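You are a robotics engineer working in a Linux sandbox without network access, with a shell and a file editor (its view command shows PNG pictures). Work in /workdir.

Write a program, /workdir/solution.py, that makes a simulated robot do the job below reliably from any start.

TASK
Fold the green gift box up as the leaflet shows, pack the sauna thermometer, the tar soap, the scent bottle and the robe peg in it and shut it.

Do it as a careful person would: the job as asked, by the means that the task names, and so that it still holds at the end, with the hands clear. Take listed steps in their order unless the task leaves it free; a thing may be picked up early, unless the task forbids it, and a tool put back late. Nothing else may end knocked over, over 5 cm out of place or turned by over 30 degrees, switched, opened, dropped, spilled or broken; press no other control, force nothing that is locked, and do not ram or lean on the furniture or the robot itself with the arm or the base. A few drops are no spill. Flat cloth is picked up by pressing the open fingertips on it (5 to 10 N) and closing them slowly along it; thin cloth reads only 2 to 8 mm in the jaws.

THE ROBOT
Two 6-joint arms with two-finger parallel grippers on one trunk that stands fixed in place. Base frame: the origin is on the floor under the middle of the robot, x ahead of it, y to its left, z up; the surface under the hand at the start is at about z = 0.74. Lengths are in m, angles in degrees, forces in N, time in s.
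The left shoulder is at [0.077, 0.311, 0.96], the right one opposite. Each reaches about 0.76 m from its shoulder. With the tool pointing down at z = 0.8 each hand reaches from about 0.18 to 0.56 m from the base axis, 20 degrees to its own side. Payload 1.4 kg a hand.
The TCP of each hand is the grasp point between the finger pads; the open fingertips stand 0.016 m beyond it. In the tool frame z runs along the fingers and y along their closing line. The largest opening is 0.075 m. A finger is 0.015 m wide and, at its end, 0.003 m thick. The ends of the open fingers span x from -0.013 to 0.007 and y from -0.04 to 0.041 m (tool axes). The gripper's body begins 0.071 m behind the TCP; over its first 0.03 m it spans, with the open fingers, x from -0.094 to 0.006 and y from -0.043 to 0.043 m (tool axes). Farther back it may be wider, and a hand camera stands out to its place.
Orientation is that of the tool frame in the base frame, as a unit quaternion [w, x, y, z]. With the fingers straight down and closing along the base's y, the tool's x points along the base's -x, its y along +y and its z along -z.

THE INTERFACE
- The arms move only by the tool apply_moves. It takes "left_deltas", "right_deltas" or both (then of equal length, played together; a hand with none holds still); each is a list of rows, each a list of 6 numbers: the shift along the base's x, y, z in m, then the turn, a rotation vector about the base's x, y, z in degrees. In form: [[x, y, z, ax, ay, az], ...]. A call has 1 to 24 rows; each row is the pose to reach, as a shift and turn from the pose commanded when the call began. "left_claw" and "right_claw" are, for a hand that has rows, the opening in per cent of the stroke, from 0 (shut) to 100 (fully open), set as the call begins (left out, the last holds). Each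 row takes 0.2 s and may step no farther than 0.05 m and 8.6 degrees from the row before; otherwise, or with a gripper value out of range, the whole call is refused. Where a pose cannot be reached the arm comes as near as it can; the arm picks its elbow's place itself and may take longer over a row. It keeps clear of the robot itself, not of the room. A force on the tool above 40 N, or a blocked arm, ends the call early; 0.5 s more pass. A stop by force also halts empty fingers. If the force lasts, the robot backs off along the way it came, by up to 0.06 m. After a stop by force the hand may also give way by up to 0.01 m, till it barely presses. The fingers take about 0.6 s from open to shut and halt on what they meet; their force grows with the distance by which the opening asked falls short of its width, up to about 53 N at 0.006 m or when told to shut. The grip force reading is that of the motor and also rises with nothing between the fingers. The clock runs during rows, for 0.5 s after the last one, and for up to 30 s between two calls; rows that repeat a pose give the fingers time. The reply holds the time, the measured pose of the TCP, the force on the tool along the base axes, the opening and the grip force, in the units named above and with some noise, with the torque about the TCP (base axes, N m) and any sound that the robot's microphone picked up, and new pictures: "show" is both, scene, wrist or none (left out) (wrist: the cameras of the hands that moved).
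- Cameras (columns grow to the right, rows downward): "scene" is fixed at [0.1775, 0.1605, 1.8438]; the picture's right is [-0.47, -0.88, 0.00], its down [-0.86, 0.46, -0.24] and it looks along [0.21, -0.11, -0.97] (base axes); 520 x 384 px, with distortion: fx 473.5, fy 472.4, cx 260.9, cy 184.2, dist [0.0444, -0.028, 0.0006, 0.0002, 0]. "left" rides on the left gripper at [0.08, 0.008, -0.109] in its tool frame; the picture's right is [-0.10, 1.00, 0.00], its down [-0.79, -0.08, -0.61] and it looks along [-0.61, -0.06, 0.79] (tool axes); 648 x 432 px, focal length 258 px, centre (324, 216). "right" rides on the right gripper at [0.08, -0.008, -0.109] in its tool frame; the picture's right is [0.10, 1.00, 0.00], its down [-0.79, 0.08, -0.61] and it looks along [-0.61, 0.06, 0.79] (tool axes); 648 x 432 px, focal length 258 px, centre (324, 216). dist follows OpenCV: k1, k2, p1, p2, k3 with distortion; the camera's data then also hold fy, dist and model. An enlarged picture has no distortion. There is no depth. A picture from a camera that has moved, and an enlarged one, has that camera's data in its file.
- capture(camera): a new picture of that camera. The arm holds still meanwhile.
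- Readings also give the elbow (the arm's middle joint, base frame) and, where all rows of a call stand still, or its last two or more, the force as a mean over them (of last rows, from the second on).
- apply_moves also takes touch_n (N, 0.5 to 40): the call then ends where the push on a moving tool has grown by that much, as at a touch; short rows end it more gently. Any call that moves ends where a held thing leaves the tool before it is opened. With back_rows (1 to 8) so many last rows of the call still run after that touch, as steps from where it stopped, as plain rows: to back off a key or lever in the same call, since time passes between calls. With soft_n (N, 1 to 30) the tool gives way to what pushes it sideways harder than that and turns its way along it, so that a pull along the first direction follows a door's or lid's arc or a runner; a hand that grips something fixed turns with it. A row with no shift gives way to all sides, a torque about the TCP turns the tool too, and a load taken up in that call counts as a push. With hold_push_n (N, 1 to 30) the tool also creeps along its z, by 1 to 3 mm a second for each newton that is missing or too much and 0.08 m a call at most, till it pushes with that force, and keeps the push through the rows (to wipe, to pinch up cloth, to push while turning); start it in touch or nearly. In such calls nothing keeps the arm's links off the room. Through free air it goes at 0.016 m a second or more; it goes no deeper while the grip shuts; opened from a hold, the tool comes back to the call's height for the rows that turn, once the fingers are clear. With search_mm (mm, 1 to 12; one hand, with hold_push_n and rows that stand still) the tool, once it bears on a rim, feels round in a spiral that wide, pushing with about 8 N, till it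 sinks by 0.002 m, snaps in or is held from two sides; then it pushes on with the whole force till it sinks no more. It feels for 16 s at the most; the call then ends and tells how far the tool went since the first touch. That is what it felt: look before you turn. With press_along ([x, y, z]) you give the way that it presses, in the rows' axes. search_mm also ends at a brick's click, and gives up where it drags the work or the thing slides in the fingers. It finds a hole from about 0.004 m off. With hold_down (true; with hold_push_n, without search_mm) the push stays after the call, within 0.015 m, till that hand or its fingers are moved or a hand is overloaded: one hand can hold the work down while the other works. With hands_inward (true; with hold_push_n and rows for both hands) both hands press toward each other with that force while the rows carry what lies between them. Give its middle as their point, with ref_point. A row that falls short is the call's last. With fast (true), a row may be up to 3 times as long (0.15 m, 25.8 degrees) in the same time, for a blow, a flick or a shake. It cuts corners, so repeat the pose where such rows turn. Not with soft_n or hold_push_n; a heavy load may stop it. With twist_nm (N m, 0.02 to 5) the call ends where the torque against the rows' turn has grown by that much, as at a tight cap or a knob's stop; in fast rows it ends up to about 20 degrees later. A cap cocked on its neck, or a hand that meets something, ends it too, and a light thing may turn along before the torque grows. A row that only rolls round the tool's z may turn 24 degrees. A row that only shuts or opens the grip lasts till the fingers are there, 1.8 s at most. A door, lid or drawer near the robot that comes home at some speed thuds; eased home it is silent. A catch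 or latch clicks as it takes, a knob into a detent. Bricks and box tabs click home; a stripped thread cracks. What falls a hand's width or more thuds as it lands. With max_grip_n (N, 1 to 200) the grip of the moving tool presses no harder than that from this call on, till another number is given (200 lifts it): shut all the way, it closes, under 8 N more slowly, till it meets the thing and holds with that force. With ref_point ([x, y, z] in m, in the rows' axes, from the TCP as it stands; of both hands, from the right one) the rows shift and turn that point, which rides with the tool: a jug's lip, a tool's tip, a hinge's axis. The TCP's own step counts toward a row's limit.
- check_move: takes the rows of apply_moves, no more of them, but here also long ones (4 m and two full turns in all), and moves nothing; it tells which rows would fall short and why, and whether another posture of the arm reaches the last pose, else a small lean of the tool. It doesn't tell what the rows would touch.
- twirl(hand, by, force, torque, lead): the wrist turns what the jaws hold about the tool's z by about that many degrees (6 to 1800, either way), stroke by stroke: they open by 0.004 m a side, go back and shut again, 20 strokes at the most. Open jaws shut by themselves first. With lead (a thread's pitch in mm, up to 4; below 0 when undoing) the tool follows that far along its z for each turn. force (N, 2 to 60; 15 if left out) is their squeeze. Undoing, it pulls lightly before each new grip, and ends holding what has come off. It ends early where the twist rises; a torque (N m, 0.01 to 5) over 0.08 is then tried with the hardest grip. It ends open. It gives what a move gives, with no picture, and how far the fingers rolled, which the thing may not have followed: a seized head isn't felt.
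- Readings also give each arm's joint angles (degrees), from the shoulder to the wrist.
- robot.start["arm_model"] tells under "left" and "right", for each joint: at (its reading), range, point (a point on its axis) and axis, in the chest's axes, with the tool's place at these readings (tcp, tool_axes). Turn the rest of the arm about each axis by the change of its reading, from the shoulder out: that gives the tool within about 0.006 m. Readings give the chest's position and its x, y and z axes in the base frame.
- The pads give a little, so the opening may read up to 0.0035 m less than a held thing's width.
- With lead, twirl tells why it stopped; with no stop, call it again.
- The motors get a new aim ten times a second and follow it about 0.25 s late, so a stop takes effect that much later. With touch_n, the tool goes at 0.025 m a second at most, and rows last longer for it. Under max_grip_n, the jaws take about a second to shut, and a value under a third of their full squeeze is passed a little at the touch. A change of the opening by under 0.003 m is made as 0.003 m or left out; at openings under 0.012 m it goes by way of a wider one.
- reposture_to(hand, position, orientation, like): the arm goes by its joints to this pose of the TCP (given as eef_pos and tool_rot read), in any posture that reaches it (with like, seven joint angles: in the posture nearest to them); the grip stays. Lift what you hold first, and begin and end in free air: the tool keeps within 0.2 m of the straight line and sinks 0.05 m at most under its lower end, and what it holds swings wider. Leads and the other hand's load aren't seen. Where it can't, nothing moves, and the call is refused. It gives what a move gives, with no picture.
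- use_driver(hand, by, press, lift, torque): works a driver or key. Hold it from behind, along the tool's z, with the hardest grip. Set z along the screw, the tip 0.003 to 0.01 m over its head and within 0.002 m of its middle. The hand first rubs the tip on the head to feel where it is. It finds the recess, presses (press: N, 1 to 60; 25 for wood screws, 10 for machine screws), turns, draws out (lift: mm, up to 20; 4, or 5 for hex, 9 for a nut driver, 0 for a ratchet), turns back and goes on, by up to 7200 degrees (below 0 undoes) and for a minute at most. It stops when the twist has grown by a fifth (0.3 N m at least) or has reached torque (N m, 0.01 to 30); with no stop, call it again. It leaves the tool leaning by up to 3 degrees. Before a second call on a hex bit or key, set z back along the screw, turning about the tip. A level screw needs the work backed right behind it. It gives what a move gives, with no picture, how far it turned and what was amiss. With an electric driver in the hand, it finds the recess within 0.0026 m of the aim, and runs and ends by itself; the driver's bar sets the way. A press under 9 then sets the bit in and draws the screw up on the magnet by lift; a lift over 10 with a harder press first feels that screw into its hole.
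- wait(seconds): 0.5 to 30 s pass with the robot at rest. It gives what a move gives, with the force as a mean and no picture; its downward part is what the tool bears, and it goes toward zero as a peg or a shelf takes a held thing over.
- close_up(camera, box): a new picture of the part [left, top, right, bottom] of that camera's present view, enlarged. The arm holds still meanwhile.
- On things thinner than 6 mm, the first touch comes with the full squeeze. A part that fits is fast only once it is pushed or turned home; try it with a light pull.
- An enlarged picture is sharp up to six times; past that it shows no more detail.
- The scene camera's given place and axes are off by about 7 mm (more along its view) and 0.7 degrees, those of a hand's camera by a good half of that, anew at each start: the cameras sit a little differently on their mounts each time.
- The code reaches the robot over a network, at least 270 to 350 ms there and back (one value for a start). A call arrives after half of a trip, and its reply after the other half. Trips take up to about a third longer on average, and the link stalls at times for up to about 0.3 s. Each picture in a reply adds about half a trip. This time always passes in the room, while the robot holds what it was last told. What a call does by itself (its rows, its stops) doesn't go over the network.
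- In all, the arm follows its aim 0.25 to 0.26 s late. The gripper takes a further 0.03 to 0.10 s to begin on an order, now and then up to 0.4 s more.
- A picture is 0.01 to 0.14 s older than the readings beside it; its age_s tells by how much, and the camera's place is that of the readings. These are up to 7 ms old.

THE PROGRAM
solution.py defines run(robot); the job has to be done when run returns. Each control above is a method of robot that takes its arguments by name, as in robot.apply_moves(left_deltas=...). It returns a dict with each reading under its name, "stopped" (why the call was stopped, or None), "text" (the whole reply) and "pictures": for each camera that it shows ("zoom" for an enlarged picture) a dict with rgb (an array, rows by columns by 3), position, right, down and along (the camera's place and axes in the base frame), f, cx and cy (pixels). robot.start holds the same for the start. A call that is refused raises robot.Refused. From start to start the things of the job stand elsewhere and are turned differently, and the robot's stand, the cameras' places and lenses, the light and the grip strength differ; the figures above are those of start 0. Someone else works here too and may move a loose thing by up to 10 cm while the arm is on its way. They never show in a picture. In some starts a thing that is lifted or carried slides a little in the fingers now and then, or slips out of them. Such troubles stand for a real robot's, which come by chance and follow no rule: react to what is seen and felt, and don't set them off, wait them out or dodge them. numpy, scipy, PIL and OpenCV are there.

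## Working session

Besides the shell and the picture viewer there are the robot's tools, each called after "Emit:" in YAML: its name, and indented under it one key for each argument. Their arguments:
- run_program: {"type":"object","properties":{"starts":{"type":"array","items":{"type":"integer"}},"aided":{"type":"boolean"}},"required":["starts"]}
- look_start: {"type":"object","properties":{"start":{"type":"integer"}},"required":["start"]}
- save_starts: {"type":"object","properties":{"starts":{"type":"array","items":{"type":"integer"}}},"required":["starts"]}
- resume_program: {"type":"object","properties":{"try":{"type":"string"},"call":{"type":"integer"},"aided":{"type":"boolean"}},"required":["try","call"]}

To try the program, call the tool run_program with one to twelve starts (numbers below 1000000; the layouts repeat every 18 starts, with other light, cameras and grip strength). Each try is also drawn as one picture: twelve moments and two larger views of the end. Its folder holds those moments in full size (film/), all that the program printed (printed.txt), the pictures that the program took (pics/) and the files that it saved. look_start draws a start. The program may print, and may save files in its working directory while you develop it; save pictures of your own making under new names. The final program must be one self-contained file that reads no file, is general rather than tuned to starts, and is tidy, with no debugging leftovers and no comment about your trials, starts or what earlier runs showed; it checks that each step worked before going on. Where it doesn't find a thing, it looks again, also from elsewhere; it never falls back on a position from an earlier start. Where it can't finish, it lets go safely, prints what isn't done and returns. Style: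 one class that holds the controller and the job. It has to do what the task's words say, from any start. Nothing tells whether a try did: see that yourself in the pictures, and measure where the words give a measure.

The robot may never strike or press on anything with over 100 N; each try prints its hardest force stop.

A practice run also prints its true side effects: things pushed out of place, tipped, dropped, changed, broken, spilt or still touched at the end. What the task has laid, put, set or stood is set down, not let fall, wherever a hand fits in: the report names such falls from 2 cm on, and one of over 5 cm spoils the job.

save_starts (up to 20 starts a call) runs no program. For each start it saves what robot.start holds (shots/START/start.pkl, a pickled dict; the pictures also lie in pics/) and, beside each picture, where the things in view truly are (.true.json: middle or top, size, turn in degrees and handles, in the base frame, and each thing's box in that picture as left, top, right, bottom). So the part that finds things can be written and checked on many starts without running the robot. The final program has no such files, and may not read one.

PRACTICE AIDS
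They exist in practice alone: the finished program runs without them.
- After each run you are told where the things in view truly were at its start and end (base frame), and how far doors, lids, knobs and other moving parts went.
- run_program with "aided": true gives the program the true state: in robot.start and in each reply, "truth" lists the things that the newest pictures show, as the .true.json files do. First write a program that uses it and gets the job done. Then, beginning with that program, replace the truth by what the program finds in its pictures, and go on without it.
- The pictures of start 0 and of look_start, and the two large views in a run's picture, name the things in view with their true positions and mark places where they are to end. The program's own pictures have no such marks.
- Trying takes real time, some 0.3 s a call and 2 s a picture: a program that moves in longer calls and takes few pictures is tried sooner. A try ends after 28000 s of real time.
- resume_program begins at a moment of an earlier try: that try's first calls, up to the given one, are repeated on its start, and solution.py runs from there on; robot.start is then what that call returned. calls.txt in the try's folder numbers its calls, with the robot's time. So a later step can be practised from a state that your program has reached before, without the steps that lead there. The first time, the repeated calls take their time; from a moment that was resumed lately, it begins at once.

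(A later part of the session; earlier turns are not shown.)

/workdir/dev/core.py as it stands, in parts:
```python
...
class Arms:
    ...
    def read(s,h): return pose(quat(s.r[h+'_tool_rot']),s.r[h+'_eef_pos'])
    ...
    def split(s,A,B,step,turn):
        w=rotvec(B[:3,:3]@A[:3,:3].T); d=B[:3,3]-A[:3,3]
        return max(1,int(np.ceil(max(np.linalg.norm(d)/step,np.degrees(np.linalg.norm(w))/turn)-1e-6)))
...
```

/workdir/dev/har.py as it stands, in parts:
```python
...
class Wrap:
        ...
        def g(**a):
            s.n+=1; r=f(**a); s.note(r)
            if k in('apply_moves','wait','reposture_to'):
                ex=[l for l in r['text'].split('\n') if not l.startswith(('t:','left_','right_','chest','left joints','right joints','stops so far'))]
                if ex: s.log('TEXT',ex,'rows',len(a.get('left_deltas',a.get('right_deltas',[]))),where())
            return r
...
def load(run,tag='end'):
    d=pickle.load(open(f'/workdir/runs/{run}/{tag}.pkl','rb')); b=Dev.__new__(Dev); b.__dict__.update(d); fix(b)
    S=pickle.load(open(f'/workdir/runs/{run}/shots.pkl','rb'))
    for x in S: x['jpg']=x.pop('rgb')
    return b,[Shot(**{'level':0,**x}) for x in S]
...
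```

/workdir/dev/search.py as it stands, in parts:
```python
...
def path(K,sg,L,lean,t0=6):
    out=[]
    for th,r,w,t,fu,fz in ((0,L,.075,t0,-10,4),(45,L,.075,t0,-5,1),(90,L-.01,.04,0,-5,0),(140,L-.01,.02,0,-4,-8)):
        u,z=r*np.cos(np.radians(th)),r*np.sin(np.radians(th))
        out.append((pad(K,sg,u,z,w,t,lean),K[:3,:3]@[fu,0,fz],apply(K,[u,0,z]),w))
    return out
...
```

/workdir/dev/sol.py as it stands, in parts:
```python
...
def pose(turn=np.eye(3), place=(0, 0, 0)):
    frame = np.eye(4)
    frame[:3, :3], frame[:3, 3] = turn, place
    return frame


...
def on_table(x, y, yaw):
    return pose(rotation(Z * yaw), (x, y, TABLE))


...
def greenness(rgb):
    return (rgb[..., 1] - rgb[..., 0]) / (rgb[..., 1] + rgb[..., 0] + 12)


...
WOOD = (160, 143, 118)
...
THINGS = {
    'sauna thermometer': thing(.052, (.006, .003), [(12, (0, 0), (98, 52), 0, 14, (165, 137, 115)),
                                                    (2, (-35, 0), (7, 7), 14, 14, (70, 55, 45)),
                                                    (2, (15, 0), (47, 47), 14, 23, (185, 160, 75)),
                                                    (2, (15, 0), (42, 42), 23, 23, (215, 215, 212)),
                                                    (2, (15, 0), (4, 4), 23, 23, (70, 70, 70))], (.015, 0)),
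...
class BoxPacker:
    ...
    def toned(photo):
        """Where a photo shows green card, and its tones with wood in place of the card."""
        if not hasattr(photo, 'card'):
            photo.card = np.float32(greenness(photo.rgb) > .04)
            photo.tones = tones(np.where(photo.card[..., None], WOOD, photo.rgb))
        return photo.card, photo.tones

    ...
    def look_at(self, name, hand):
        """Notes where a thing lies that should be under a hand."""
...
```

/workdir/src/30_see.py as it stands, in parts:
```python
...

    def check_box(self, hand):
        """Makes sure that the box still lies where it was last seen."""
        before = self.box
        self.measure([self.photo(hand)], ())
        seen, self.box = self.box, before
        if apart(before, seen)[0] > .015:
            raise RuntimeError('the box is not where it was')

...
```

Emit:
run_program:
  starts: [426,427,428,429,430,431,432,433,434,435]
  aided: false

```text
start 426: the program ran to its end; ended at 1296 s after 543 calls; force stops 0; side effects: none; picture: runs/152_start426/film.png
truly, at the start (base frame, m): green gift box middle [0.404, 0.191, 0.741], turned -172.0 degrees; sauna thermometer middle [0.599, 0.398, 0.752], turned 109.0 degrees; green gift box inside top [0.404, 0.189, 0.743], turned -172.0 degrees; tar soap middle [0.409, 0.433, 0.752], turned -102.0 degrees; scent bottle middle [0.44, -0.223, 0.752], turned 104.0 degrees; robe peg middle [0.558, -0.327, 0.755], turned 171.0 degrees; green gift box right lid wing middle [0.318, -0.033, 0.741], turned to 0.0 degrees (shut 90.0, open 0.0); green gift box right front ear middle [0.265, 0.28, 0.741], turned to -0.0 degrees (shut 90.0, open 0.0); green gift box right side middle [0.28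, 0.174, 0.741], turned to 0.0 degrees (shut 90.0, open 0.0); green gift box front wall middle [0.39, 0.295, 0.741], turned to -0.0 degrees (shut 90.0, open 0.0); green gift box wall top middle [0.386, 0.323, 0.741], turned to -0.0 degrees (shut 90.0, open 0.0); green gift box inner wall middle [0.383, 0.349, 0.741], turned to -0.0 degrees (shut 90.0, open 0.0); green gift box right back ear middle [0.294, 0.069, 0.741], turned to 0.0 degrees (shut 90.0, open 0.0); green gift box lid middle [0.432, -0.014, 0.741], turned to 0.0 degrees (shut 90.0, open 0.0); green gift box lid flap middle [0.445, -0.109, 0.741], turned to 0.0 degrees (shut 90.0, open 0.0); green gift box back wall middle [0.419, 0.086, 0.741], turned to -0.0 degrees (shut 90.0, open 0.0)
truly, at the end (base frame, m): green gift box wall top middle [0.367, 0.08, 0.79], turned to 89.9 degrees (shut 90.0, open 0.0); green gift box front wall middle [0.368, 0.084, 0.766], turned to 89.5 degrees (shut 90.0, open 0.0); green gift box back wall middle [0.365, -0.081, 0.766], turned to 87.5 degrees (shut 90.0, open 0.0); green gift box inner wall middle [0.367, 0.077, 0.766], turned to 90.6 degrees (shut 90.0, open 0.0); green gift box lid flap middle [0.367, 0.073, 0.765], turned to 84.0 degrees (shut 90.0, open 0.0); green gift box lid middle [0.366, -0.005, 0.787], turned to 94.1 degrees (shut 90.0, open 0.0)
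truly, parts that move: green gift box right lid wing turns from 90 (shut) to 0 (open) degrees: 0 at the start, 0 to 159.8 on the way, 91.9 at the end; green gift box right front ear turns from 90 (shut) to 0 (open) degrees: -0 at the start, -73.2 to 166.2 on the way, 89.6 at the end; green gift box right side turns from 90 (shut) to 0 (open) degrees: 0 at the start, 0 to 159.3 on the way, 91.3 at the end; green gift box front wall turns from 90 (shut) to 0 (open) degrees: -0 at the start, -0.1 to 90.7 on the way, 89.5 at the end; green gift box wall top turns from 90 (shut) to 0 (open) degrees: -0 at the start, -0.2 to 97.9 on the way, 89.9 at the end; green gift box inner wall turns from 90 (shut) to 0 (open) degrees: -0 at the start, -0 to 108.6 on the way, 90.6 at the end; green gift box right back ear turns from 90 (shut) to 0 (open) degrees: 0 at the start, -73.2 to 162.1 on the way, 89.5 at the end; green gift box lid turns from 90 (shut) to 0 (open) degrees: 0 at the start, -0.3 to 94.9 on the way, 94.1 at the end

start 427: the program ran to its end; ended at 1408 s after 592 calls; force stops 0; side effects: none; picture: runs/152_start427/film.png
truly, at the start (base frame, m): green gift box middle [0.316, -0.011, 0.741], turned 172.0 degrees; sauna thermometer middle [0.388, 0.331, 0.752], turned 103.0 degrees; green gift box inside top [0.316, -0.013, 0.743], turned 172.0 degrees; tar soap middle [0.252, 0.268, 0.752], turned -169.0 degrees; scent bottle middle [0.36, -0.403, 0.752], turned -164.0 degrees; robe peg middle [0.615, -0.389, 0.755], turned 8.0 degrees; green gift box left lid wing middle [0.401, -0.235, 0.741], turned to 0.0 degrees (shut 90.0, open 0.0); green gift box back wall middle [0.301, -0.116, 0.741], turned to -0.0 degrees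 (shut 90.0, open 0.0); green gift box lid middle [0.287, -0.216, 0.741], turned to 0.0 degrees (shut 90.0, open 0.0); green gift box left back ear middle [0.426, -0.134, 0.741], turned to 0.0 degrees (shut 90.0, open 0.0); green gift box lid flap middle [0.273, -0.311, 0.741], turned to 0.0 degrees (shut 90.0, open 0.0); green gift box right front ear middle [0.208, 0.113, 0.741], turned to -0.0 degrees (shut 90.0, open 0.0); green gift box left side middle [0.441, -0.029, 0.741], turned to 0.0 degrees (shut 90.0, open 0.0); green gift box front wall middle [0.332, 0.093, 0.741], turned to -0.0 degrees (shut 90.0, open 0.0); green gift box wall top middle [0.335, 0.12, 0.741], turned to -0.0 degrees (shut 90.0, open 0.0); green gift box right lid wing middle [0.172, -0.202, 0.741], turned to 0.0 degrees (shut 90.0, open 0.0)
truly, at the end (base frame, m): green gift box middle [0.349, 0.003, 0.741], turned 179.0 degrees; green gift box inside top [0.349, 0.001, 0.743], turned 179.0 degrees; green gift box wall top middle [0.35, 0.081, 0.789], turned to 94.0 degrees (shut 90.0, open 0.0); green gift box front wall middle [0.35, 0.085, 0.766], turned to 89.4 degrees (shut 90.0, open 0.0); green gift box back wall middle [0.348, -0.08, 0.766], turned to 87.6 degrees (shut 90.0, open 0.0); green gift box inner wall middle [0.35, 0.077, 0.765], turned to 85.1 degrees (shut 90.0, open 0.0); green gift box lid flap middle [0.35, 0.073, 0.764], turned to 84.9 degrees (shut 90.0, open 0.0); green gift box lid middle [0.349, -0.004, 0.786], turned to 94.8 degrees (shut 90.0, open 0.0)
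truly, parts that move: green gift box left lid wing turns from 90 (shut) to 0 (open) degrees: 0 at the start, 0 to 168.6 on the way, 97.1 at the end; green gift box back wall turns from 90 (shut) to 0 (open) degrees: -0 at the start, -1.3 to 90.6 on the way, 87.6 at the end; green gift box lid turns from 90 (shut) to 0 (open) degrees: 0 at the start, -0.4 to 94.9 on the way, 94.8 at the end; green gift box left back ear turns from 90 (shut) to 0 (open) degrees: 0 at the start, -72.6 to 158.5 on the way, 89.4 at the end; green gift box lid flap turns from 90 (shut) to 0 (open) degrees: 0 at the start, 0 to 126.2 on the way, 84.9 at the end; green gift box right front ear turns from 90 (shut) to 0 (open) degrees: -0 at the start, -76.9 to 163.5 on the way, 89.6 at the end; green gift box left side turns from 90 (shut) to 0 (open) degrees: 0 at the start, 0 to 159.2 on the way, 90.3 at the end; green gift box front wall turns from 90 (shut) to 0 (open) degrees: -0 at the start, -0.9 to 90.6 on the way, 89.4 at the end

start 428: the program ran to its end; ended at 1290 s after 538 calls; force stops 0; side effects: none; picture: runs/152_start428/film.png
truly, at the start (base frame, m): green gift box middle [0.365, -0.029, 0.741], turned -174.0 degrees; sauna thermometer middle [0.694, 0.162, 0.752], turned 120.0 degrees; green gift box inside top [0.365, -0.031, 0.743], turned -174.0 degrees; tar soap middle [0.257, 0.306, 0.752], turned -16.0 degrees; scent bottle middle [0.486, -0.429, 0.752], turned 154.0 degrees; robe peg middle [0.285, -0.439, 0.755], turned 101.0 degrees; green gift box right front ear middle [0.229, 0.064, 0.742], turned to 0.0 degrees (shut 90.0, open 0.0); green gift box front wall middle [0.354, 0.076, 0.742], turned to 0.0 degrees (shut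 90.0, open 0.0); green gift box wall top middle [0.351, 0.103, 0.742], turned to 0.0 degrees (shut 90.0, open 0.0); green gift box inner wall middle [0.348, 0.13, 0.742], turned to 0.0 degrees (shut 90.0, open 0.0); green gift box right side middle [0.24, -0.042, 0.741], turned to 0.0 degrees (shut 90.0, open 0.0); green gift box right lid wing middle [0.272, -0.25, 0.741], turned to 0.0 degrees (shut 90.0, open 0.0); green gift box lid middle [0.386, -0.234, 0.742], turned to -0.0 degrees (shut 90.0, open 0.0); green gift box right back ear middle [0.251, -0.147, 0.741], turned to 0.0 degrees (shut 90.0, open 0.0); green gift box back wall middle [0.376, -0.134, 0.741], turned to 0.0 degrees (shut 90.0, open 0.0); green gift box lid flap middle [0.396, -0.33, 0.742], turned to 0.0 degrees (shut 90.0, open 0.0)
truly, at the end (base frame, m): green gift box middle [0.349, -0.001, 0.741], turned 180.0 degrees; green gift box inside top [0.349, -0.002, 0.743], turned 180.0 degrees; green gift box wall top middle [0.349, 0.078, 0.79], turned to 88.4 degrees (shut 90.0, open 0.0); green gift box back wall middle [0.348, -0.083, 0.766], turned to 87.5 degrees (shut 90.0, open 0.0); green gift box front wall middle [0.349, 0.081, 0.766], turned to 89.5 degrees (shut 90.0, open 0.0); green gift box inner wall middle [0.349, 0.075, 0.766], turned to 92.1 degrees (shut 90.0, open 0.0); green gift box lid flap middle [0.349, 0.07, 0.764], turned to 83.3 degrees (shut 90.0, open 0.0); green gift box lid middle [0.349, -0.008, 0.786], turned to 94.8 degrees (shut 90.0, open 0.0)
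truly, parts that move: green gift box right front ear turns from 90 (shut) to 0 (open) degrees: 0 at the start, -77.2 to 158.2 on the way, 89.6 at the end; green gift box front wall turns from 90 (shut) to 0 (open) degrees: 0 at the start, -0.9 to 90.6 on the way, 89.5 at the end; green gift box wall top turns from 90 (shut) to 0 (open) degrees: 0 at the start, -0.2 to 97.4 on the way, 88.4 at the end; green gift box inner wall turns from 90 (shut) to 0 (open) degrees: 0 at the start, -0.1 to 108.3 on the way, 92.1 at the end; green gift box right side turns from 90 (shut) to 0 (open) degrees: 0 at the start, 0 to 160.5 on the way, 91.3 at the end; green gift box right lid wing turns from 90 (shut) to 0 (open) degrees: 0 at the start, 0 to 166 on the way, 95.3 at the end; green gift box lid turns from 90 (shut) to 0 (open) degrees: -0 at the start, -0.3 to 94.9 on the way, 94.8 at the end; green gift box right back ear turns from 90 (shut) to 0 (open) degrees: 0 at the start, -77.2 to 164.7 on the way, 89.5 at the end

start 429: the program ran to its end; ended at 1420 s after 578 calls; force stops 0; side effects: none; picture: runs/152_start429/film.png
truly, at the start (base frame, m): green gift box middle [0.414, 0.114, 0.741], turned 165.0 degrees; sauna thermometer middle [0.652, 0.414, 0.752], turned 158.0 degrees; green gift box inside top [0.413, 0.112, 0.743], turned 165.0 degrees; tar soap middle [0.616, 0.229, 0.752], turned 102.0 degrees; scent bottle middle [0.525, -0.254, 0.752], turned 172.0 degrees; robe peg middle [0.484, -0.328, 0.755], turned 115.0 degrees; green gift box right lid wing middle [0.248, -0.059, 0.741], turned to 0.0 degrees (shut 90.0, open 0.0); green gift box right side middle [0.293, 0.146, 0.741], turned to 0.0 degrees (shut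 90.0, open 0.0); green gift box lid middle [0.36, -0.086, 0.741], turned to 0.0 degrees (shut 90.0, open 0.0); green gift box right front ear middle [0.321, 0.25, 0.741], turned to -0.0 degrees (shut 90.0, open 0.0); green gift box right back ear middle [0.265, 0.045, 0.741], turned to 0.0 degrees (shut 90.0, open 0.0); green gift box lid flap middle [0.335, -0.178, 0.741], turned to 0.0 degrees (shut 90.0, open 0.0); green gift box back wall middle [0.386, 0.012, 0.741], turned to -0.0 degrees (shut 90.0, open 0.0); green gift box front wall middle [0.441, 0.216, 0.741], turned to -0.0 degrees (shut 90.0, open 0.0); green gift box wall top middle [0.449, 0.242, 0.741], turned to -0.0 degrees (shut 90.0, open 0.0); green gift box inner wall middle [0.455, 0.268, 0.741], turned to -0.0 degrees (shut 90.0, open 0.0)
truly, at the end (base frame, m): green gift box middle [0.358, 0.008, 0.741], turned -179.0 degrees; green gift box inside top [0.358, 0.006, 0.743], turned -179.0 degrees; green gift box wall top middle [0.357, 0.086, 0.79], turned to 88.7 degrees (shut 90.0, open 0.0); green gift box front wall middle [0.357, 0.089, 0.766], turned to 89.5 degrees (shut 90.0, open 0.0); green gift box back wall middle [0.359, -0.075, 0.766], turned to 87.5 degrees (shut 90.0, open 0.0); green gift box inner wall middle [0.357, 0.083, 0.766], turned to 91.8 degrees (shut 90.0, open 0.0); green gift box lid flap middle [0.357, 0.078, 0.765], turned to 83.8 degrees (shut 90.0, open 0.0); green gift box left back ear middle [0.434, -0.07, 0.765], turned to 89.5 degrees (shut 90.0, open 0.0); green gift box lid middle [0.358, 0.001, 0.787], turned to 94.3 degrees (shut 90.0, open 0.0)
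truly, parts that move: green gift box right lid wing turns from 90 (shut) to 0 (open) degrees: 0 at the start, 0 to 166.5 on the way, 95.9 at the end; green gift box right side turns from 90 (shut) to 0 (open) degrees: 0 at the start, 0 to 160.4 on the way, 91.4 at the end; green gift box lid turns from 90 (shut) to 0 (open) degrees: 0 at the start, -0.5 to 94.9 on the way, 94.3 at the end; green gift box right front ear turns from 90 (shut) to 0 (open) degrees: -0 at the start, -76.9 to 161.2 on the way, 89.6 at the end; green gift box right back ear turns from 90 (shut) to 0 (open) degrees: 0 at the start, -76.8 to 160.9 on the way, 89.5 at the end; green gift box lid flap turns from 90 (shut) to 0 (open) degrees: 0 at the start, 0 to 121.6 on the way, 83.8 at the end; green gift box back wall turns from 90 (shut) to 0 (open) degrees: -0 at the start, -1.5 to 90.6 on the way, 87.5 at the end; green gift box front wall turns from 90 (shut) to 0 (open) degrees: -0 at the start, -0.9 to 90.6 on the way, 89.5 at the end

start 430: the program ran to its end; ended at 1317 s after 563 calls; force stops 0; side effects: none; picture: runs/152_start430/film.png
truly, at the start (base frame, m): green gift box middle [0.424, -0.039, 0.741], turned 161.0 degrees; sauna thermometer middle [0.564, 0.272, 0.752], turned 8.0 degrees; green gift box inside top [0.424, -0.041, 0.743], turned 161.0 degrees; tar soap middle [0.442, 0.314, 0.752], turned -45.0 degrees; scent bottle middle [0.527, -0.314, 0.752], turned -89.0 degrees; robe peg middle [0.3, -0.457, 0.755], turned -117.0 degrees; green gift box lid middle [0.359, -0.234, 0.741], turned to 0.0 degrees (shut 90.0, open 0.0); green gift box back wall middle [0.39, -0.139, 0.741], turned to -0.0 degrees (shut 90.0, open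 0.0); green gift box right lid wing middle [0.248, -0.201, 0.741], turned to 0.0 degrees (shut 90.0, open 0.0); green gift box right back ear middle [0.272, -0.099, 0.741], turned to 0.0 degrees (shut 90.0, open 0.0); green gift box lid flap middle [0.328, -0.326, 0.741], turned to 0.0 degrees (shut 90.0, open 0.0); green gift box left lid wing middle [0.467, -0.274, 0.741], turned to 0.0 degrees (shut 90.0, open 0.0); green gift box right front ear middle [0.339, 0.103, 0.741], turned to -0.0 degrees (shut 90.0, open 0.0); green gift box left back ear middle [0.51, -0.178, 0.741], turned to 0.0 degrees (shut 90.0, open 0.0); green gift box right side middle [0.305, 0.001, 0.741], turned to 0.0 degrees (shut 90.0, open 0.0); green gift box left side middle [0.543, -0.079, 0.741], turned to 0.0 degrees (shut 90.0, open 0.0)
truly, at the end (base frame, m): green gift box middle [0.367, 0.004, 0.741], turned -179.0 degrees; green gift box wall top middle [0.366, 0.082, 0.79], turned to 88.5 degrees (shut 90.0, open 0.0); green gift box front wall middle [0.366, 0.085, 0.766], turned to 89.5 degrees (shut 90.0, open 0.0); green gift box inner wall middle [0.366, 0.079, 0.766], turned to 92.0 degrees (shut 90.0, open 0.0); green gift box back wall middle [0.369, -0.079, 0.766], turned to 87.5 degrees (shut 90.0, open 0.0); green gift box lid flap middle [0.366, 0.074, 0.765], turned to 83.8 degrees (shut 90.0, open 0.0); green gift box lid middle [0.368, -0.003, 0.787], turned to 94.3 degrees (shut 90.0, open 0.0)
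truly, parts that move: green gift box lid turns from 90 (shut) to 0 (open) degrees: 0 at the start, -0.3 to 94.9 on the way, 94.3 at the end; green gift box back wall turns from 90 (shut) to 0 (open) degrees: -0 at the start, -1.4 to 90.6 on the way, 87.5 at the end; green gift box right lid wing turns from 90 (shut) to 0 (open) degrees: 0 at the start, 0 to 162 on the way, 92.9 at the end; green gift box right back ear turns from 90 (shut) to 0 (open) degrees: 0 at the start, -77 to 163.6 on the way, 89.5 at the end; green gift box lid flap turns from 90 (shut) to 0 (open) degrees: 0 at the start, 0 to 120.9 on the way, 83.8 at the end; green gift box left lid wing turns from 90 (shut) to 0 (open) degrees: 0 at the start, 0 to 169.7 on the way, 97.1 at the end; green gift box right front ear turns from 90 (shut) to 0 (open) degrees: -0 at the start, -77 to 161 on the way, 89.6 at the end; green gift box left back ear turns from 90 (shut) to 0 (open) degrees: 0 at the start, -73.8 to 157.7 on the way, 89.5 at the end

start 431: the program ran to its end; ended at 1461 s after 591 calls; force stops 0; side effects: none; picture: runs/152_start431/film.png
truly, at the start (base frame, m): green gift box middle [0.257, 0.26, 0.741], turned -121.0 degrees; sauna thermometer middle [0.057, 0.525, 0.752], turned 85.0 degrees; green gift box inside top [0.258, 0.259, 0.743], turned -121.0 degrees; tar soap middle [0.196, 0.553, 0.752], turned -101.0 degrees; scent bottle middle [0.358, -0.057, 0.752], turned 43.0 degrees; robe peg middle [0.501, -0.034, 0.755], turned 138.0 degrees; green gift box right back ear middle [0.283, 0.099, 0.741], turned to 0.0 degrees (shut 90.0, open 0.0); green gift box right lid wing middle [0.378, 0.054, 0.741], turned to 0.0 degrees (shut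 90.0, open 0.0); green gift box right side middle [0.193, 0.152, 0.741], turned to 0.0 degrees (shut 90.0, open 0.0); green gift box left side middle [0.321, 0.368, 0.741], turned to 0.0 degrees (shut 90.0, open 0.0); green gift box back wall middle [0.348, 0.206, 0.741], turned to -0.0 degrees (shut 90.0, open 0.0); green gift box left front ear middle [0.229, 0.423, 0.741], turned to -0.0 degrees (shut 90.0, open 0.0); green gift box front wall middle [0.166, 0.314, 0.741], turned to -0.0 degrees (shut 90.0, open 0.0); green gift box lid middle [0.434, 0.155, 0.741], turned to 0.0 degrees (shut 90.0, open 0.0); green gift box wall top middle [0.143, 0.328, 0.741], turned to -0.0 degrees (shut 90.0, open 0.0); green gift box inner wall middle [0.119, 0.342, 0.741], turned to -0.0 degrees (shut 90.0, open 0.0)
truly, at the end (base frame, m): green gift box middle [0.342, 0.0, 0.741], turned 179.0 degrees; leaflet middle [0.483, 0.5, 0.873], turned -47.0 degrees; green gift box wall top middle [0.343, 0.079, 0.789], turned to 93.0 degrees (shut 90.0, open 0.0); green gift box front wall middle [0.343, 0.082, 0.766], turned to 89.4 degrees (shut 90.0, open 0.0); green gift box back wall middle [0.34, -0.083, 0.766], turned to 87.6 degrees (shut 90.0, open 0.0); green gift box inner wall middle [0.343, 0.075, 0.766], turned to 86.2 degrees (shut 90.0, open 0.0); green gift box lid flap middle [0.343, 0.07, 0.764], turned to 84.9 degrees (shut 90.0, open 0.0); green gift box left front ear middle [0.415, 0.077, 0.765], turned to 89.6 degrees (shut 90.0, open 0.0); green gift box left back ear middle [0.414, -0.08, 0.765], turned to 89.5 degrees (shut 90.0, open 0.0); green gift box lid middle [0.341, -0.007, 0.786], turned to 94.8 degrees (shut 90.0, open 0.0)
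truly, parts that move: green gift box right back ear turns from 90 (shut) to 0 (open) degrees: 0 at the start, -78.2 to 162.2 on the way, 89.4 at the end; green gift box right lid wing turns from 90 (shut) to 0 (open) degrees: 0 at the start, 0 to 172 on the way, 99 at the end; green gift box right side turns from 90 (shut) to 0 (open) degrees: 0 at the start, 0 to 160.8 on the way, 89.7 at the end; green gift box left side turns from 90 (shut) to 0 (open) degrees: 0 at the start, 0 to 160.1 on the way, 91.5 at the end; green gift box back wall turns from 90 (shut) to 0 (open) degrees: -0 at the start, -1.5 to 90.6 on the way, 87.6 at the end; green gift box left front ear turns from 90 (shut) to 0 (open) degrees: -0 at the start, -75.8 to 165.4 on the way, 89.6 at the end; green gift box front wall turns from 90 (shut) to 0 (open) degrees: -0 at the start, -1.1 to 90.7 on the way, 89.4 at the end; green gift box lid turns from 90 (shut) to 0 (open) degrees: 0 at the start, -0.5 to 94.9 on the way, 94.8 at the end

start 432: the program ran to its end; ended at 1329 s after 560 calls; force stops 0; side effects: none; picture: runs/152_start432/film.png
truly, at the start (base frame, m): green gift box middle [0.347, 0.009, 0.741], turned -166.0 degrees; sauna thermometer middle [0.52, 0.206, 0.752], turned 115.0 degrees; green gift box inside top [0.348, 0.008, 0.743], turned -166.0 degrees; tar soap middle [0.466, 0.365, 0.752], turned -55.0 degrees; scent bottle middle [0.255, -0.38, 0.752], turned -120.0 degrees; robe peg middle [0.385, -0.379, 0.755], turned 104.0 degrees; green gift box lid middle [0.396, -0.191, 0.741], turned to 0.0 degrees (shut 90.0, open 0.0); green gift box back wall middle [0.372, -0.094, 0.741], turned to -0.0 degrees (shut 90.0, open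 0.0); green gift box right lid wing middle [0.285, -0.222, 0.741], turned to 0.0 degrees (shut 90.0, open 0.0); green gift box right back ear middle [0.25, -0.123, 0.741], turned to 0.0 degrees (shut 90.0, open 0.0); green gift box lid flap middle [0.419, -0.284, 0.741], turned to 0.0 degrees (shut 90.0, open 0.0); green gift box left lid wing middle [0.509, -0.167, 0.741], turned to 0.0 degrees (shut 90.0, open 0.0); green gift box left back ear middle [0.494, -0.063, 0.741], turned to 0.0 degrees (shut 90.0, open 0.0); green gift box right side middle [0.225, -0.021, 0.741], turned to 0.0 degrees (shut 90.0, open 0.0); green gift box left side middle [0.469, 0.039, 0.741], turned to 0.0 degrees (shut 90.0, open 0.0); green gift box front wall middle [0.322, 0.112, 0.741], turned to -0.0 degrees (shut 90.0, open 0.0)
truly, at the end (base frame, m): green gift box middle [0.35, 0.011, 0.741], turned -178.0 degrees; green gift box inside top [0.35, 0.009, 0.743], turned -178.0 degrees; green gift box wall top middle [0.348, 0.09, 0.79], turned to 86.0 degrees (shut 90.0, open 0.0); green gift box front wall middle [0.348, 0.093, 0.766], turned to 89.4 degrees (shut 90.0, open 0.0); green gift box inner wall middle [0.348, 0.086, 0.766], turned to 93.1 degrees (shut 90.0, open 0.0); green gift box back wall middle [0.352, -0.071, 0.766], turned to 87.5 degrees (shut 90.0, open 0.0); green gift box lid flap middle [0.348, 0.081, 0.766], turned to 85.9 degrees (shut 90.0, open 0.0); green gift box lid middle [0.35, 0.004, 0.788], turned to 93.8 degrees (shut 90.0, open 0.0)
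truly, parts that move: green gift box lid turns from 90 (shut) to 0 (open) degrees: 0 at the start, -0.3 to 94.9 on the way, 93.8 at the end; green gift box back wall turns from 90 (shut) to 0 (open) degrees: -0 at the start, -1.4 to 90.6 on the way, 87.5 at the end; green gift box right lid wing turns from 90 (shut) to 0 (open) degrees: 0 at the start, 0 to 165.7 on the way, 95.3 at the end; green gift box right back ear turns from 90 (shut) to 0 (open) degrees: 0 at the start, -77 to 163.2 on the way, 89.5 at the end; green gift box lid flap turns from 90 (shut) to 0 (open) degrees: 0 at the start, 0 to 124.7 on the way, 85.9 at the end; green gift box left lid wing turns from 90 (shut) to 0 (open) degrees: 0 at the start, 0 to 168.8 on the way, 97.1 at the end; green gift box left back ear turns from 90 (shut) to 0 (open) degrees: 0 at the start, -75.2 to 159.2 on the way, 89.5 at the end; green gift box right side turns from 90 (shut) to 0 (open) degrees: 0 at the start, 0 to 160.4 on the way, 91.4 at the end

start 433: the program ran to its end; ended at 1376 s after 580 calls; force stops 0; side effects: none; picture: runs/152_start433/film.png
truly, at the start (base frame, m): green gift box middle [0.334, -0.017, 0.741], turned -4.0 degrees; sauna thermometer middle [0.341, 0.368, 0.752], turned 136.0 degrees; green gift box inside top [0.334, -0.016, 0.743], turned -4.0 degrees; tar soap middle [0.502, 0.288, 0.752], turned 4.0 degrees; scent bottle middle [0.358, -0.509, 0.752], turned -128.0 degrees; robe peg middle [0.424, -0.341, 0.755], turned -98.0 degrees; green gift box inner wall middle [0.324, -0.177, 0.741], turned to 0.0 degrees (shut 90.0, open 0.0); green gift box wall top middle [0.325, -0.15, 0.741], turned to -0.0 degrees (shut 90.0, open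 0.0); green gift box front wall middle [0.327, -0.123, 0.741], turned to -0.0 degrees (shut 90.0, open 0.0); green gift box right front ear middle [0.452, -0.132, 0.741], turned to -0.0 degrees (shut 90.0, open 0.0); green gift box left back ear middle [0.215, 0.095, 0.741], turned to 0.0 degrees (shut 90.0, open 0.0); green gift box back wall middle [0.34, 0.088, 0.741], turned to -0.0 degrees (shut 90.0, open 0.0); green gift box left side middle [0.208, -0.01, 0.741], turned to 0.0 degrees (shut 90.0, open 0.0); green gift box left front ear middle [0.202, -0.117, 0.741], turned to -0.0 degrees (shut 90.0, open 0.0); green gift box left lid wing middle [0.231, 0.199, 0.741], turned to 0.0 degrees (shut 90.0, open 0.0); green gift box lid middle [0.346, 0.189, 0.741], turned to 0.0 degrees (shut 90.0, open 0.0)
truly, at the end (base frame, m): green gift box middle [0.347, -0.021, 0.741], turned -3.0 degrees; green gift box inside top [0.347, -0.019, 0.743], turned -3.0 degrees; green gift box wall top middle [0.343, -0.099, 0.79], turned to 88.2 degrees (shut 90.0, open 0.0); green gift box front wall middle [0.343, -0.103, 0.766], turned to 89.5 degrees (shut 90.0, open 0.0); green gift box inner wall middle [0.344, -0.096, 0.766], turned to 92.2 degrees (shut 90.0, open 0.0); green gift box back wall middle [0.351, 0.062, 0.766], turned to 87.5 degrees (shut 90.0, open 0.0); green gift box lid flap middle [0.344, -0.091, 0.766], turned to 84.4 degrees (shut 90.0, open 0.0); green gift box right back ear middle [0.424, 0.054, 0.765], turned to 89.5 degrees (shut 90.0, open 0.0); green gift box lid middle [0.347, -0.014, 0.788], turned to 93.9 degrees (shut 90.0, open 0.0)
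truly, parts that move: green gift box inner wall turns from 90 (shut) to 0 (open) degrees: 0 at the start, -0.1 to 111.1 on the way, 92.2 at the end; green gift box wall top turns from 90 (shut) to 0 (open) degrees: -0 at the start, -0.3 to 97.6 on the way, 88.2 at the end; green gift box front wall turns from 90 (shut) to 0 (open) degrees: -0 at the start, -1.5 to 90.6 on the way, 89.5 at the end; green gift box right front ear turns from 90 (shut) to 0 (open) degrees: -0 at the start, -75.7 to 161.1 on the way, 89.6 at the end; green gift box left back ear turns from 90 (shut) to 0 (open) degrees: 0 at the start, -76.8 to 162 on the way, 89.5 at the end; green gift box back wall turns from 90 (shut) to 0 (open) degrees: -0 at the start, -1.4 to 90.6 on the way, 87.5 at the end; green gift box left side turns from 90 (shut) to 0 (open) degrees: 0 at the start, 0 to 160.4 on the way, 91.4 at the end; green gift box left front ear turns from 90 (shut) to 0 (open) degrees: -0 at the start, -76.8 to 162.7 on the way, 89.6 at the end

start 434: the program ran to its end; ended at 1634 s after 693 calls; force stops 0; side effects: none; picture: runs/152_start434/film.png
truly, at the start (base frame, m): green gift box middle [0.35, 0.085, 0.741], turned 165.0 degrees; sauna thermometer middle [0.409, 0.457, 0.752], turned -136.0 degrees; green gift box inside top [0.349, 0.083, 0.743], turned 165.0 degrees; tar soap middle [0.53, 0.381, 0.752], turned 133.0 degrees; scent bottle middle [0.516, -0.092, 0.752], turned -89.0 degrees; robe peg middle [0.389, -0.323, 0.755], turned -73.0 degrees; green gift box inner wall middle [0.39, 0.24, 0.741], turned to -0.0 degrees (shut 90.0, open 0.0); green gift box wall top middle [0.383, 0.214, 0.741], turned to -0.0 degrees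 (shut 90.0, open 0.0); green gift box front wall middle [0.376, 0.187, 0.741], turned to -0.0 degrees (shut 90.0, open 0.0); green gift box right front ear middle [0.255, 0.221, 0.741], turned to -0.0 degrees (shut 90.0, open 0.0); green gift box left front ear middle [0.498, 0.157, 0.741], turned to -0.0 degrees (shut 90.0, open 0.0); green gift box lid middle [0.297, -0.115, 0.741], turned to 0.0 degrees (shut 90.0, open 0.0); green gift box back wall middle [0.323, -0.017, 0.741], turned to -0.0 degrees (shut 90.0, open 0.0); green gift box right lid wing middle [0.185, -0.088, 0.741], turned to 0.0 degrees (shut 90.0, open 0.0); green gift box right back ear middle [0.201, 0.015, 0.741], turned to 0.0 degrees (shut 90.0, open 0.0); green gift box right side middle [0.228, 0.117, 0.741], turned to 0.0 degrees (shut 90.0, open 0.0)
truly, at the end (base frame, m): green gift box middle [0.354, 0.008, 0.741], turned -178.0 degrees; sauna thermometer middle [0.403, 0.008, 0.755], turned 91.0 degrees; green gift box inside top [0.354, 0.007, 0.743], turned -178.0 degrees; tar soap middle [0.343, -0.018, 0.755], turned 92.0 degrees; scent bottle middle [0.293, 0.002, 0.755], turned -88.0 degrees; robe peg middle [0.344, 0.043, 0.758], turned -46.0 degrees; green gift box lid flap middle [0.363, -0.285, 0.758], turned to 55.4 degrees (shut 90.0, open 0.0); green gift box right lid wing middle [0.266, -0.204, 0.76], turned to 97.8 degrees (shut 90.0, open 0.0); green gift box lid middle [0.36, -0.198, 0.742], turned to -0.0 degrees (shut 90.0, open 0.0); green gift box left lid wing middle [0.455, -0.198, 0.76], turned to 96.6 degrees (shut 90.0, open 0.0); green gift box wall top middle [0.352, 0.087, 0.79], turned to 85.4 degrees (shut 90.0, open 0.0); green gift box back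 wall middle [0.357, -0.097, 0.742], turned to 0.0 degrees (shut 90.0, open 0.0); green gift box front wall middle [0.352, 0.09, 0.766], turned to 89.4 degrees (shut 90.0, open 0.0); green gift box right back ear middle [0.283, -0.071, 0.765], turned to 91.1 degrees (shut 90.0, open 0.0); green gift box inner wall middle [0.352, 0.083, 0.766], turned to 93.7 degrees (shut 90.0, open 0.0); green gift box left back ear middle [0.431, -0.068, 0.765], turned to 89.3 degrees (shut 90.0, open 0.0)
truly, parts that move: green gift box inner wall turns from 90 (shut) to 0 (open) degrees: -0 at the start, -0.1 to 109.8 on the way, 93.7 at the end; green gift box wall top turns from 90 (shut) to 0 (open) degrees: -0 at the start, -0.3 to 97.9 on the way, 85.4 at the end; green gift box front wall turns from 90 (shut) to 0 (open) degrees: -0 at the start, -1.3 to 90.6 on the way, 89.4 at the end; green gift box right front ear turns from 90 (shut) to 0 (open) degrees: -0 at the start, -78.2 to 159.7 on the way, 89.6 at the end; green gift box left front ear turns from 90 (shut) to 0 (open) degrees: -0 at the start, -73.9 to 163.6 on the way, 89.6 at the end; green gift box lid turns from 90 (shut) to 0 (open) degrees: 0 at the start, -0.2 to 1.2 on the way, -0 at the end; green gift box back wall turns from 90 (shut) to 0 (open) degrees: -0 at the start, -1.5 to 0.3 on the way, 0 at the end; green gift box right lid wing turns from 90 (shut) to 0 (open) degrees: 0 at the start, 0 to 169.2 on the way, 97.8 at the end
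The job is not finished: the robe peg is nowhere to be seen. Still to do: pack the robe peg; shut the lid; press the front wall level; take the hands away.

start 435: the program ran to its end; ended at 1535 s after 665 calls; force stops 0; side effects: none; picture: runs/152_start435/film.png
truly, at the start (base frame, m): green gift box middle [0.283, 0.064, 0.741], turned 171.0 degrees; sauna thermometer middle [0.444, 0.355, 0.752], turned -81.0 degrees; green gift box inside top [0.283, 0.063, 0.743], turned 171.0 degrees; tar soap middle [0.264, 0.345, 0.752], turned 167.0 degrees; scent bottle middle [0.508, -0.36, 0.752], turned 28.0 degrees; robe peg middle [0.347, -0.393, 0.755], turned -178.0 degrees; green gift box front wall middle [0.299, 0.169, 0.741], turned to -0.0 degrees (shut 90.0, open 0.0); green gift box wall top middle [0.303, 0.196, 0.741], turned to -0.0 degrees (shut 90.0, open 0.0); green gift box inner wall middle [0.307, 0.223, 0.741], turned to -0.0 degrees (shut 90.0, open 0.0); green gift box left front ear middle [0.423, 0.152, 0.741], turned to -0.0 degrees (shut 90.0, open 0.0); green gift box left side middle [0.407, 0.046, 0.741], turned to 0.0 degrees (shut 90.0, open 0.0); green gift box back wall middle [0.267, -0.04, 0.741], turned to -0.0 degrees (shut 90.0, open 0.0); green gift box left back ear middle [0.391, -0.058, 0.741], turned to 0.0 degrees (shut 90.0, open 0.0); green gift box lid middle [0.252, -0.14, 0.741], turned to 0.0 degrees (shut 90.0, open 0.0); green gift box lid flap middle [0.238, -0.234, 0.741], turned to 0.0 degrees (shut 90.0, open 0.0); leaflet middle [0.604, -0.034, 0.873], turned -82.0 degrees
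truly, at the end (base frame, m): green gift box middle [0.355, 0.003, 0.741], turned -180.0 degrees; green gift box inside top [0.355, 0.001, 0.743], turned -180.0 degrees; green gift box wall top middle [0.354, 0.081, 0.789], turned to 94.2 degrees (shut 90.0, open 0.0); green gift box front wall middle [0.354, 0.084, 0.766], turned to 89.4 degrees (shut 90.0, open 0.0); green gift box back wall middle [0.355, -0.08, 0.766], turned to 87.5 degrees (shut 90.0, open 0.0); green gift box inner wall middle [0.354, 0.077, 0.765], turned to 84.9 degrees (shut 90.0, open 0.0); green gift box lid flap middle [0.354, 0.073, 0.764], turned to 85.0 degrees (shut 90.0, open 0.0); green gift box left back ear middle [0.429, -0.076, 0.765], turned to 89.5 degrees (shut 90.0, open 0.0); green gift box lid middle [0.355, -0.004, 0.787], turned to 94.6 degrees (shut 90.0, open 0.0)
truly, parts that move: green gift box front wall turns from 90 (shut) to 0 (open) degrees: -0 at the start, -1 to 90.6 on the way, 89.4 at the end; green gift box wall top turns from 90 (shut) to 0 (open) degrees: -0 at the start, -0.3 to 97.8 on the way, 94.2 at the end; green gift box inner wall turns from 90 (shut) to 0 (open) degrees: -0 at the start, -0 to 109.6 on the way, 84.9 at the end; green gift box left front ear turns from 90 (shut) to 0 (open) degrees: -0 at the start, -75.8 to 162.8 on the way, 89.6 at the end; green gift box left side turns from 90 (shut) to 0 (open) degrees: 0 at the start, 0 to 160.2 on the way, 91 at the end; green gift box back wall turns from 90 (shut) to 0 (open) degrees: -0 at the start, -1.5 to 90.5 on the way, 87.5 at the end; green gift box left back ear turns from 90 (shut) to 0 (open) degrees: 0 at the start, -75.8 to 158.8 on the way, 89.5 at the end; green gift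 box lid turns from 90 (shut) to 0 (open) degrees: 0 at the start, -0.5 to 94.9 on the way, 94.6 at the end
Trying again: a hand fell short of its pose
```

```bash
cd /workdir && python3 tools/endpics 152 >/dev/null 2>&1; python3 -c "
import cv2
im=cv2.imread('/tmp/m.png'); print(im.shape); s=1000/max(im.shape[:2]); cv2.imwrite('/tmp/m2.png',cv2.resize(im,None,fx=s,fy=s,interpolation=cv2.INTER_AREA))"
```

```text
(1200, 1272, 3)
```

View /tmp/m2.png

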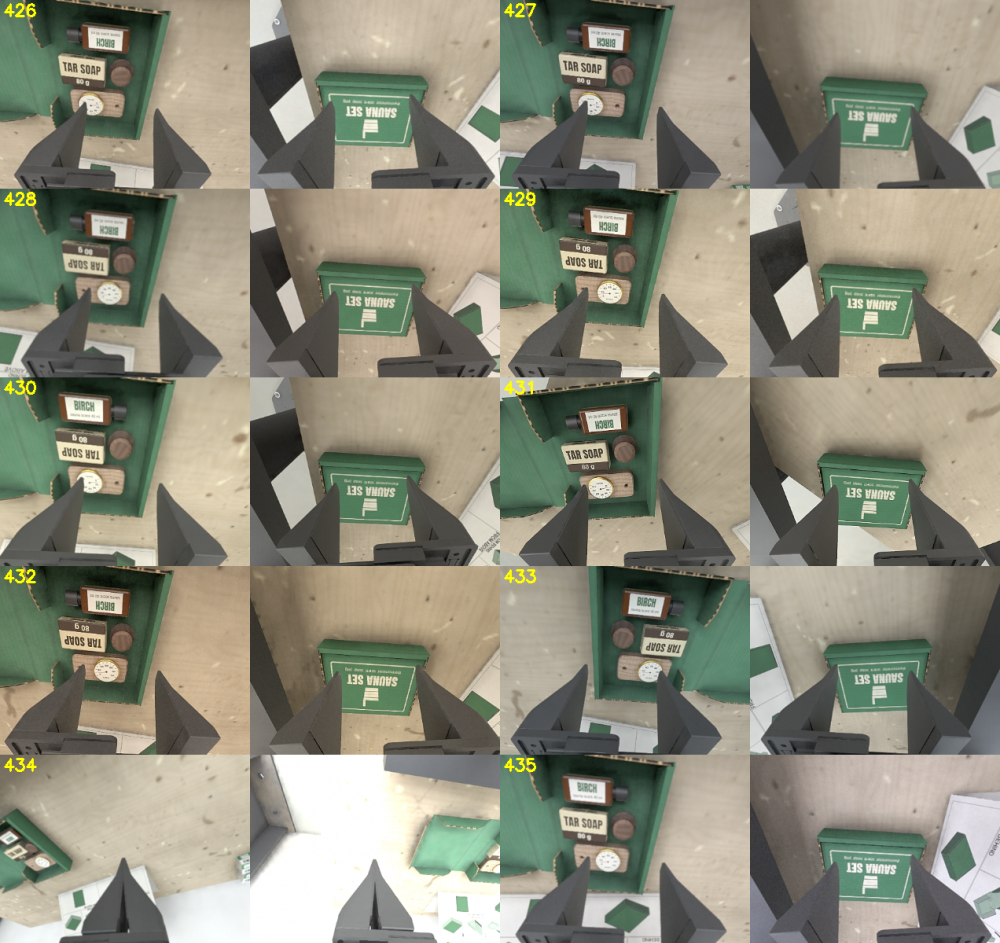

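```bash
cd /workdir
python3 - <<'E'
import cv2, numpy as np, glob, re
fs=sorted(glob.glob('runs/152_start434/pics/*_right.png')+glob.glob('runs/152_start434/pics/*_left.png'),key=lambda f:int(f.split('/')[-1].split('_')[0]))
print([f.split('/')[-1][:-4] for f in fs[-62:]])
E
tail -175 runs/152_start434/calls.txt | awk '{printf "%s:%s ", $1, substr($4,1,1)}'
```

```text
['596_left', '597_right', '599_right', '609_left', '610_right', '612_left', '620_left', '621_right', '624_left', '626_left', '632_left', '638_left', '640_left', '641_right', '643_left', '645_left', '652_left', '658_left', '660_left', '661_right', '663_right', '665_right', '671_right', '677_right', '679_left', '680_right', '683_right', '685_right', '691_right', '697_right', '699_left', '700_right', '702_left', '703_right', '705_left', '706_right', '708_left', '709_right', '711_left', '712_right', '714_left', '715_right', '717_left', '718_right', '721_left', '722_right', '724_left', '725_right', '727_left', '728_right', '730_left', '731_right', '733_left', '734_right', '736_left', '737_right', '739_left', '740_right', '742_left', '743_right', '745_left', '746_right']
519:a 520:a 521:a 522:a 523:a 524:a 525:a 526:w 527:a 528:a 529:a 530:c 531:c 532:a 533:c 534:a 535:a 536:a 537:a 538:a 539:a 540:c 541:c 542:a 543:c 544:a 545:a 546:a 547:a 548:a 549:w 550:a 551:a 552:a 553:c 554:c 555:a 556:c 557:a 558:a 559:a 560:a 561:a 562:a 563:c 564:c 565:a 566:a 567:c 568:a 569:c 570:a 571:a 572:a 573:a 574:a 575:c 576:a 577:a 578:a 579:a 580:a 581:c 582:a 583:c 584:c 585:a 586:c 587:a 588:c 589:a 590:a 591:a 592:a 593:a 594:c 595:a 596:a 597:a 598:a 599:a 600:c 601:a 602:c 603:c 604:a 605:c 606:a 607:c 608:a 609:a 610:a 611:a 612:a 613:c 614:a 615:a 616:a 617:a 618:a 619:c 620:a 621:c 622:c 623:a 624:c 625:a 626:c 627:a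 628:a 629:a 630:a 631:a 632:c 633:a 634:a 635:a 636:a 637:a 638:c 639:a 640:c 641:c 642:a 643:c 644:c 645:a 646:c 647:c 648:a 649:c 650:c 651:a 652:c 653:c 654:a 655:c 656:c 657:a 658:c 659:c 660:a 661:c 662:c 663:a 664:c 665:c 666:a 667:c 668:c 669:a 670:c 671:c 672:a 673:c 674:c 675:a 676:c 677:c 678:a 679:c 680:c 681:a 682:c 683:c 684:a 685:c 686:c 687:a 688:a 689:a 690:a 691:r 692:r 693:a 
```

```bash
cd /workdir && python3 - <<'E'
import cv2, numpy as np
ns=['683_right','685_right','691_right','697_right','699_left','700_right']
ims=[]
for n in ns:
    im=cv2.imread(f'runs/152_start434/pics/{n}.png')[:300,100:550].copy()
    cv2.putText(im,n,(4,20),0,.7,(0,0,255),2)
    ims.append(im)
cv2.imwrite('/tmp/a.png',np.vstack([np.hstack(ims[i:i+3]) for i in range(0,6,3)]))
E
```

```text
(no output)
```

View /tmp/a.png

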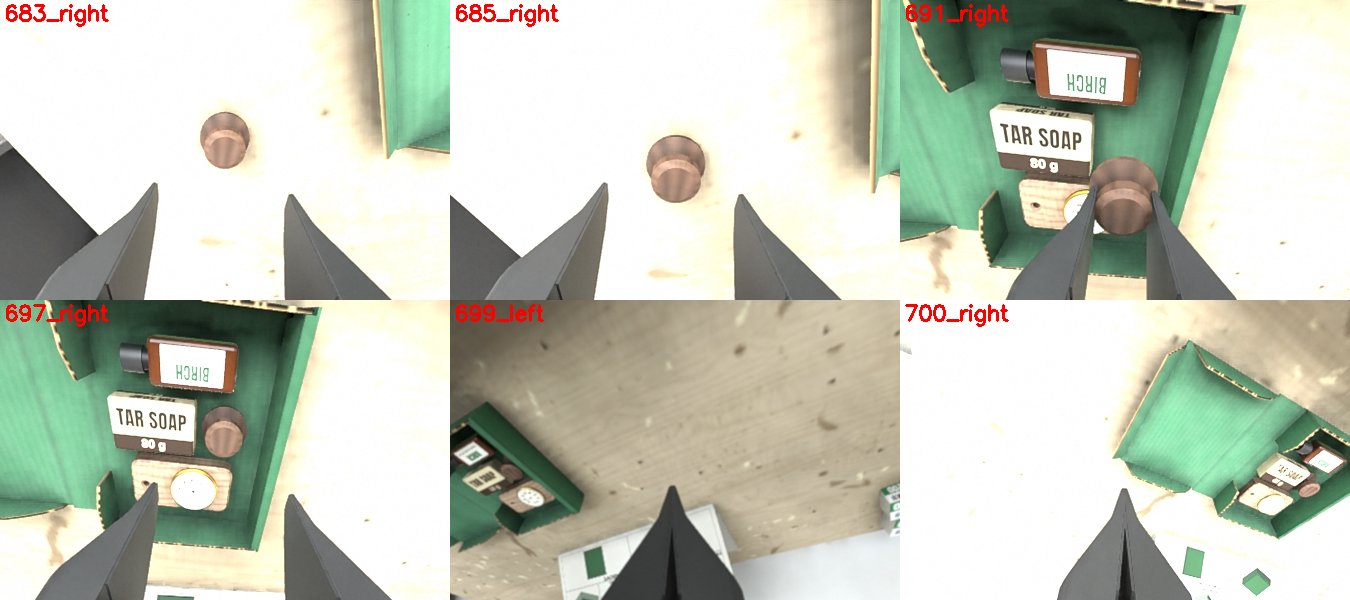

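```bash
cd /workdir
cat > /tmp/r1.py <<'E'
import sys,glob,re,json,copy; sys.path.insert(0,'/workdir/dev')
from har import *
D=[]
for run in [r.split('/')[3] for p in ('151','148','145') for r in sorted(glob.glob(f'/workdir/runs/{p}_*/shots.pkl'))]:
    log=open(f'/workdir/runs/{run}/log.txt').read(); b,S=load(run)
    marks={int(s):int(n) for n,s in re.findall(r'^\[(\d+) \d+s\] MARK s(\d+)',log,re.M)}
    for i,name in enumerate(THINGS):
        x=[x for x in S if 'look_at' in x.where and 'search' not in x.where and marks[11+i]<x.n<=marks[12+i]]
        if x: x=x[-1]; D.append((b,x,name,b.things[name],run))
# the overexposed picture, with the camera's place as read
b,S=load('151_start421'); b=copy.copy(b)
j=json.load(open('/workdir/runs/152_start434/pics/697_right.json'))
cam=pose(np.array([j['right'],j['down'],j['along']]).T,j['position'])
st=cv2.imread('/workdir/runs/152_start434/pics/000_right.png')[...,::-1].astype(float); w=st[350:420,240:400].mean((0,1)); g=w[1]/w
rgb=np.float32(np.minimum(cv2.imread('/workdir/runs/152_start434/pics/697_right.png')[...,::-1]*g,255*g.min()))
print('white',w.round(),'others',np.percentile([d[0].arms[h].white[1] for d in D for h in (L,R)],[0,10,50,90,100]).round())
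x=[d[1] for d in D if d[2]=='robe peg' and d[1].hand==R and d[4]=='151_start421'][0]; x=copy.copy(x); x.rgb=rgb; x.fixedcam=cam
D.append((b,x,'robe peg',on_table(.344,.043,0),'434'))
pickle.dump(D,open('/tmp/boxD.pkl','wb'))
G=[np.median(d[1].rgb[greenness(d[1].rgb)>.04],0) for d in D]
print(len(D),'card colour',np.percentile(G[:-1],[0,10,50,90,100],axis=0).round(),G[-1])
E
python3 /tmp/r1.py; python3 - <<'E'
import re
s=open('/workdir/src/30_see.py').read()
print(s[s.index('    def check_box'):])
E
```

```text
white [107. 109. 110.] others [37. 45. 57. 70. 80.]
101 card colour [[ 30.  48.  35.]
 [ 37.  56.  42.]
 [ 50.  76.  58.]
 [ 63.  96.  73.]
 [ 72. 110.  82.]] [116.5462 173.     133.7067]
    def check_box(self, hand):
        """Makes sure that the box still lies where it was last seen."""
        before = self.box
        self.measure([self.photo(hand)], ())
        seen, self.box = self.box, before
        if apart(before, seen)[0] > .015:
            raise RuntimeError('the box is not where it was')

    def observe(self):
        """Looks at the box with both hands and notes its pose and its creases' angles."""
        def view(hand, x, y, yaws):
            views = (self.over_box([x, y + out * SIDE[hand], up], -yaw * SIDE[hand])
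                     for out in (0, .04, -.04, .08, .12) for up in (.17, .14) for yaw in yaws)
            return next((view for view in views if self.reaches(hand, view, .02)), self.rest(hand))

        upright, raised = self.angles['front wall'] > 70, 'lid' in self.loose
        ears = any(name in EARS for name in self.loose)
        self.travel({L: view(L, 0, -.04 if upright and not raised else -.12, (80, 50)),
                     R: view(R, 0, .34 if raised else .22 if ears else .26, (80, 50))},
                    dict.fromkeys(SIDE, 0 if ears else STROKE), hold=2)
        photos = [self.photo(L), self.photo(R)]
        if 'wall top' in self.loose:
            self.travel({L: view(L, .05, .01, (0, 20))}, hold=2)
            photos.append(self.photo(L))
        self.measure(photos, self.loose)
```

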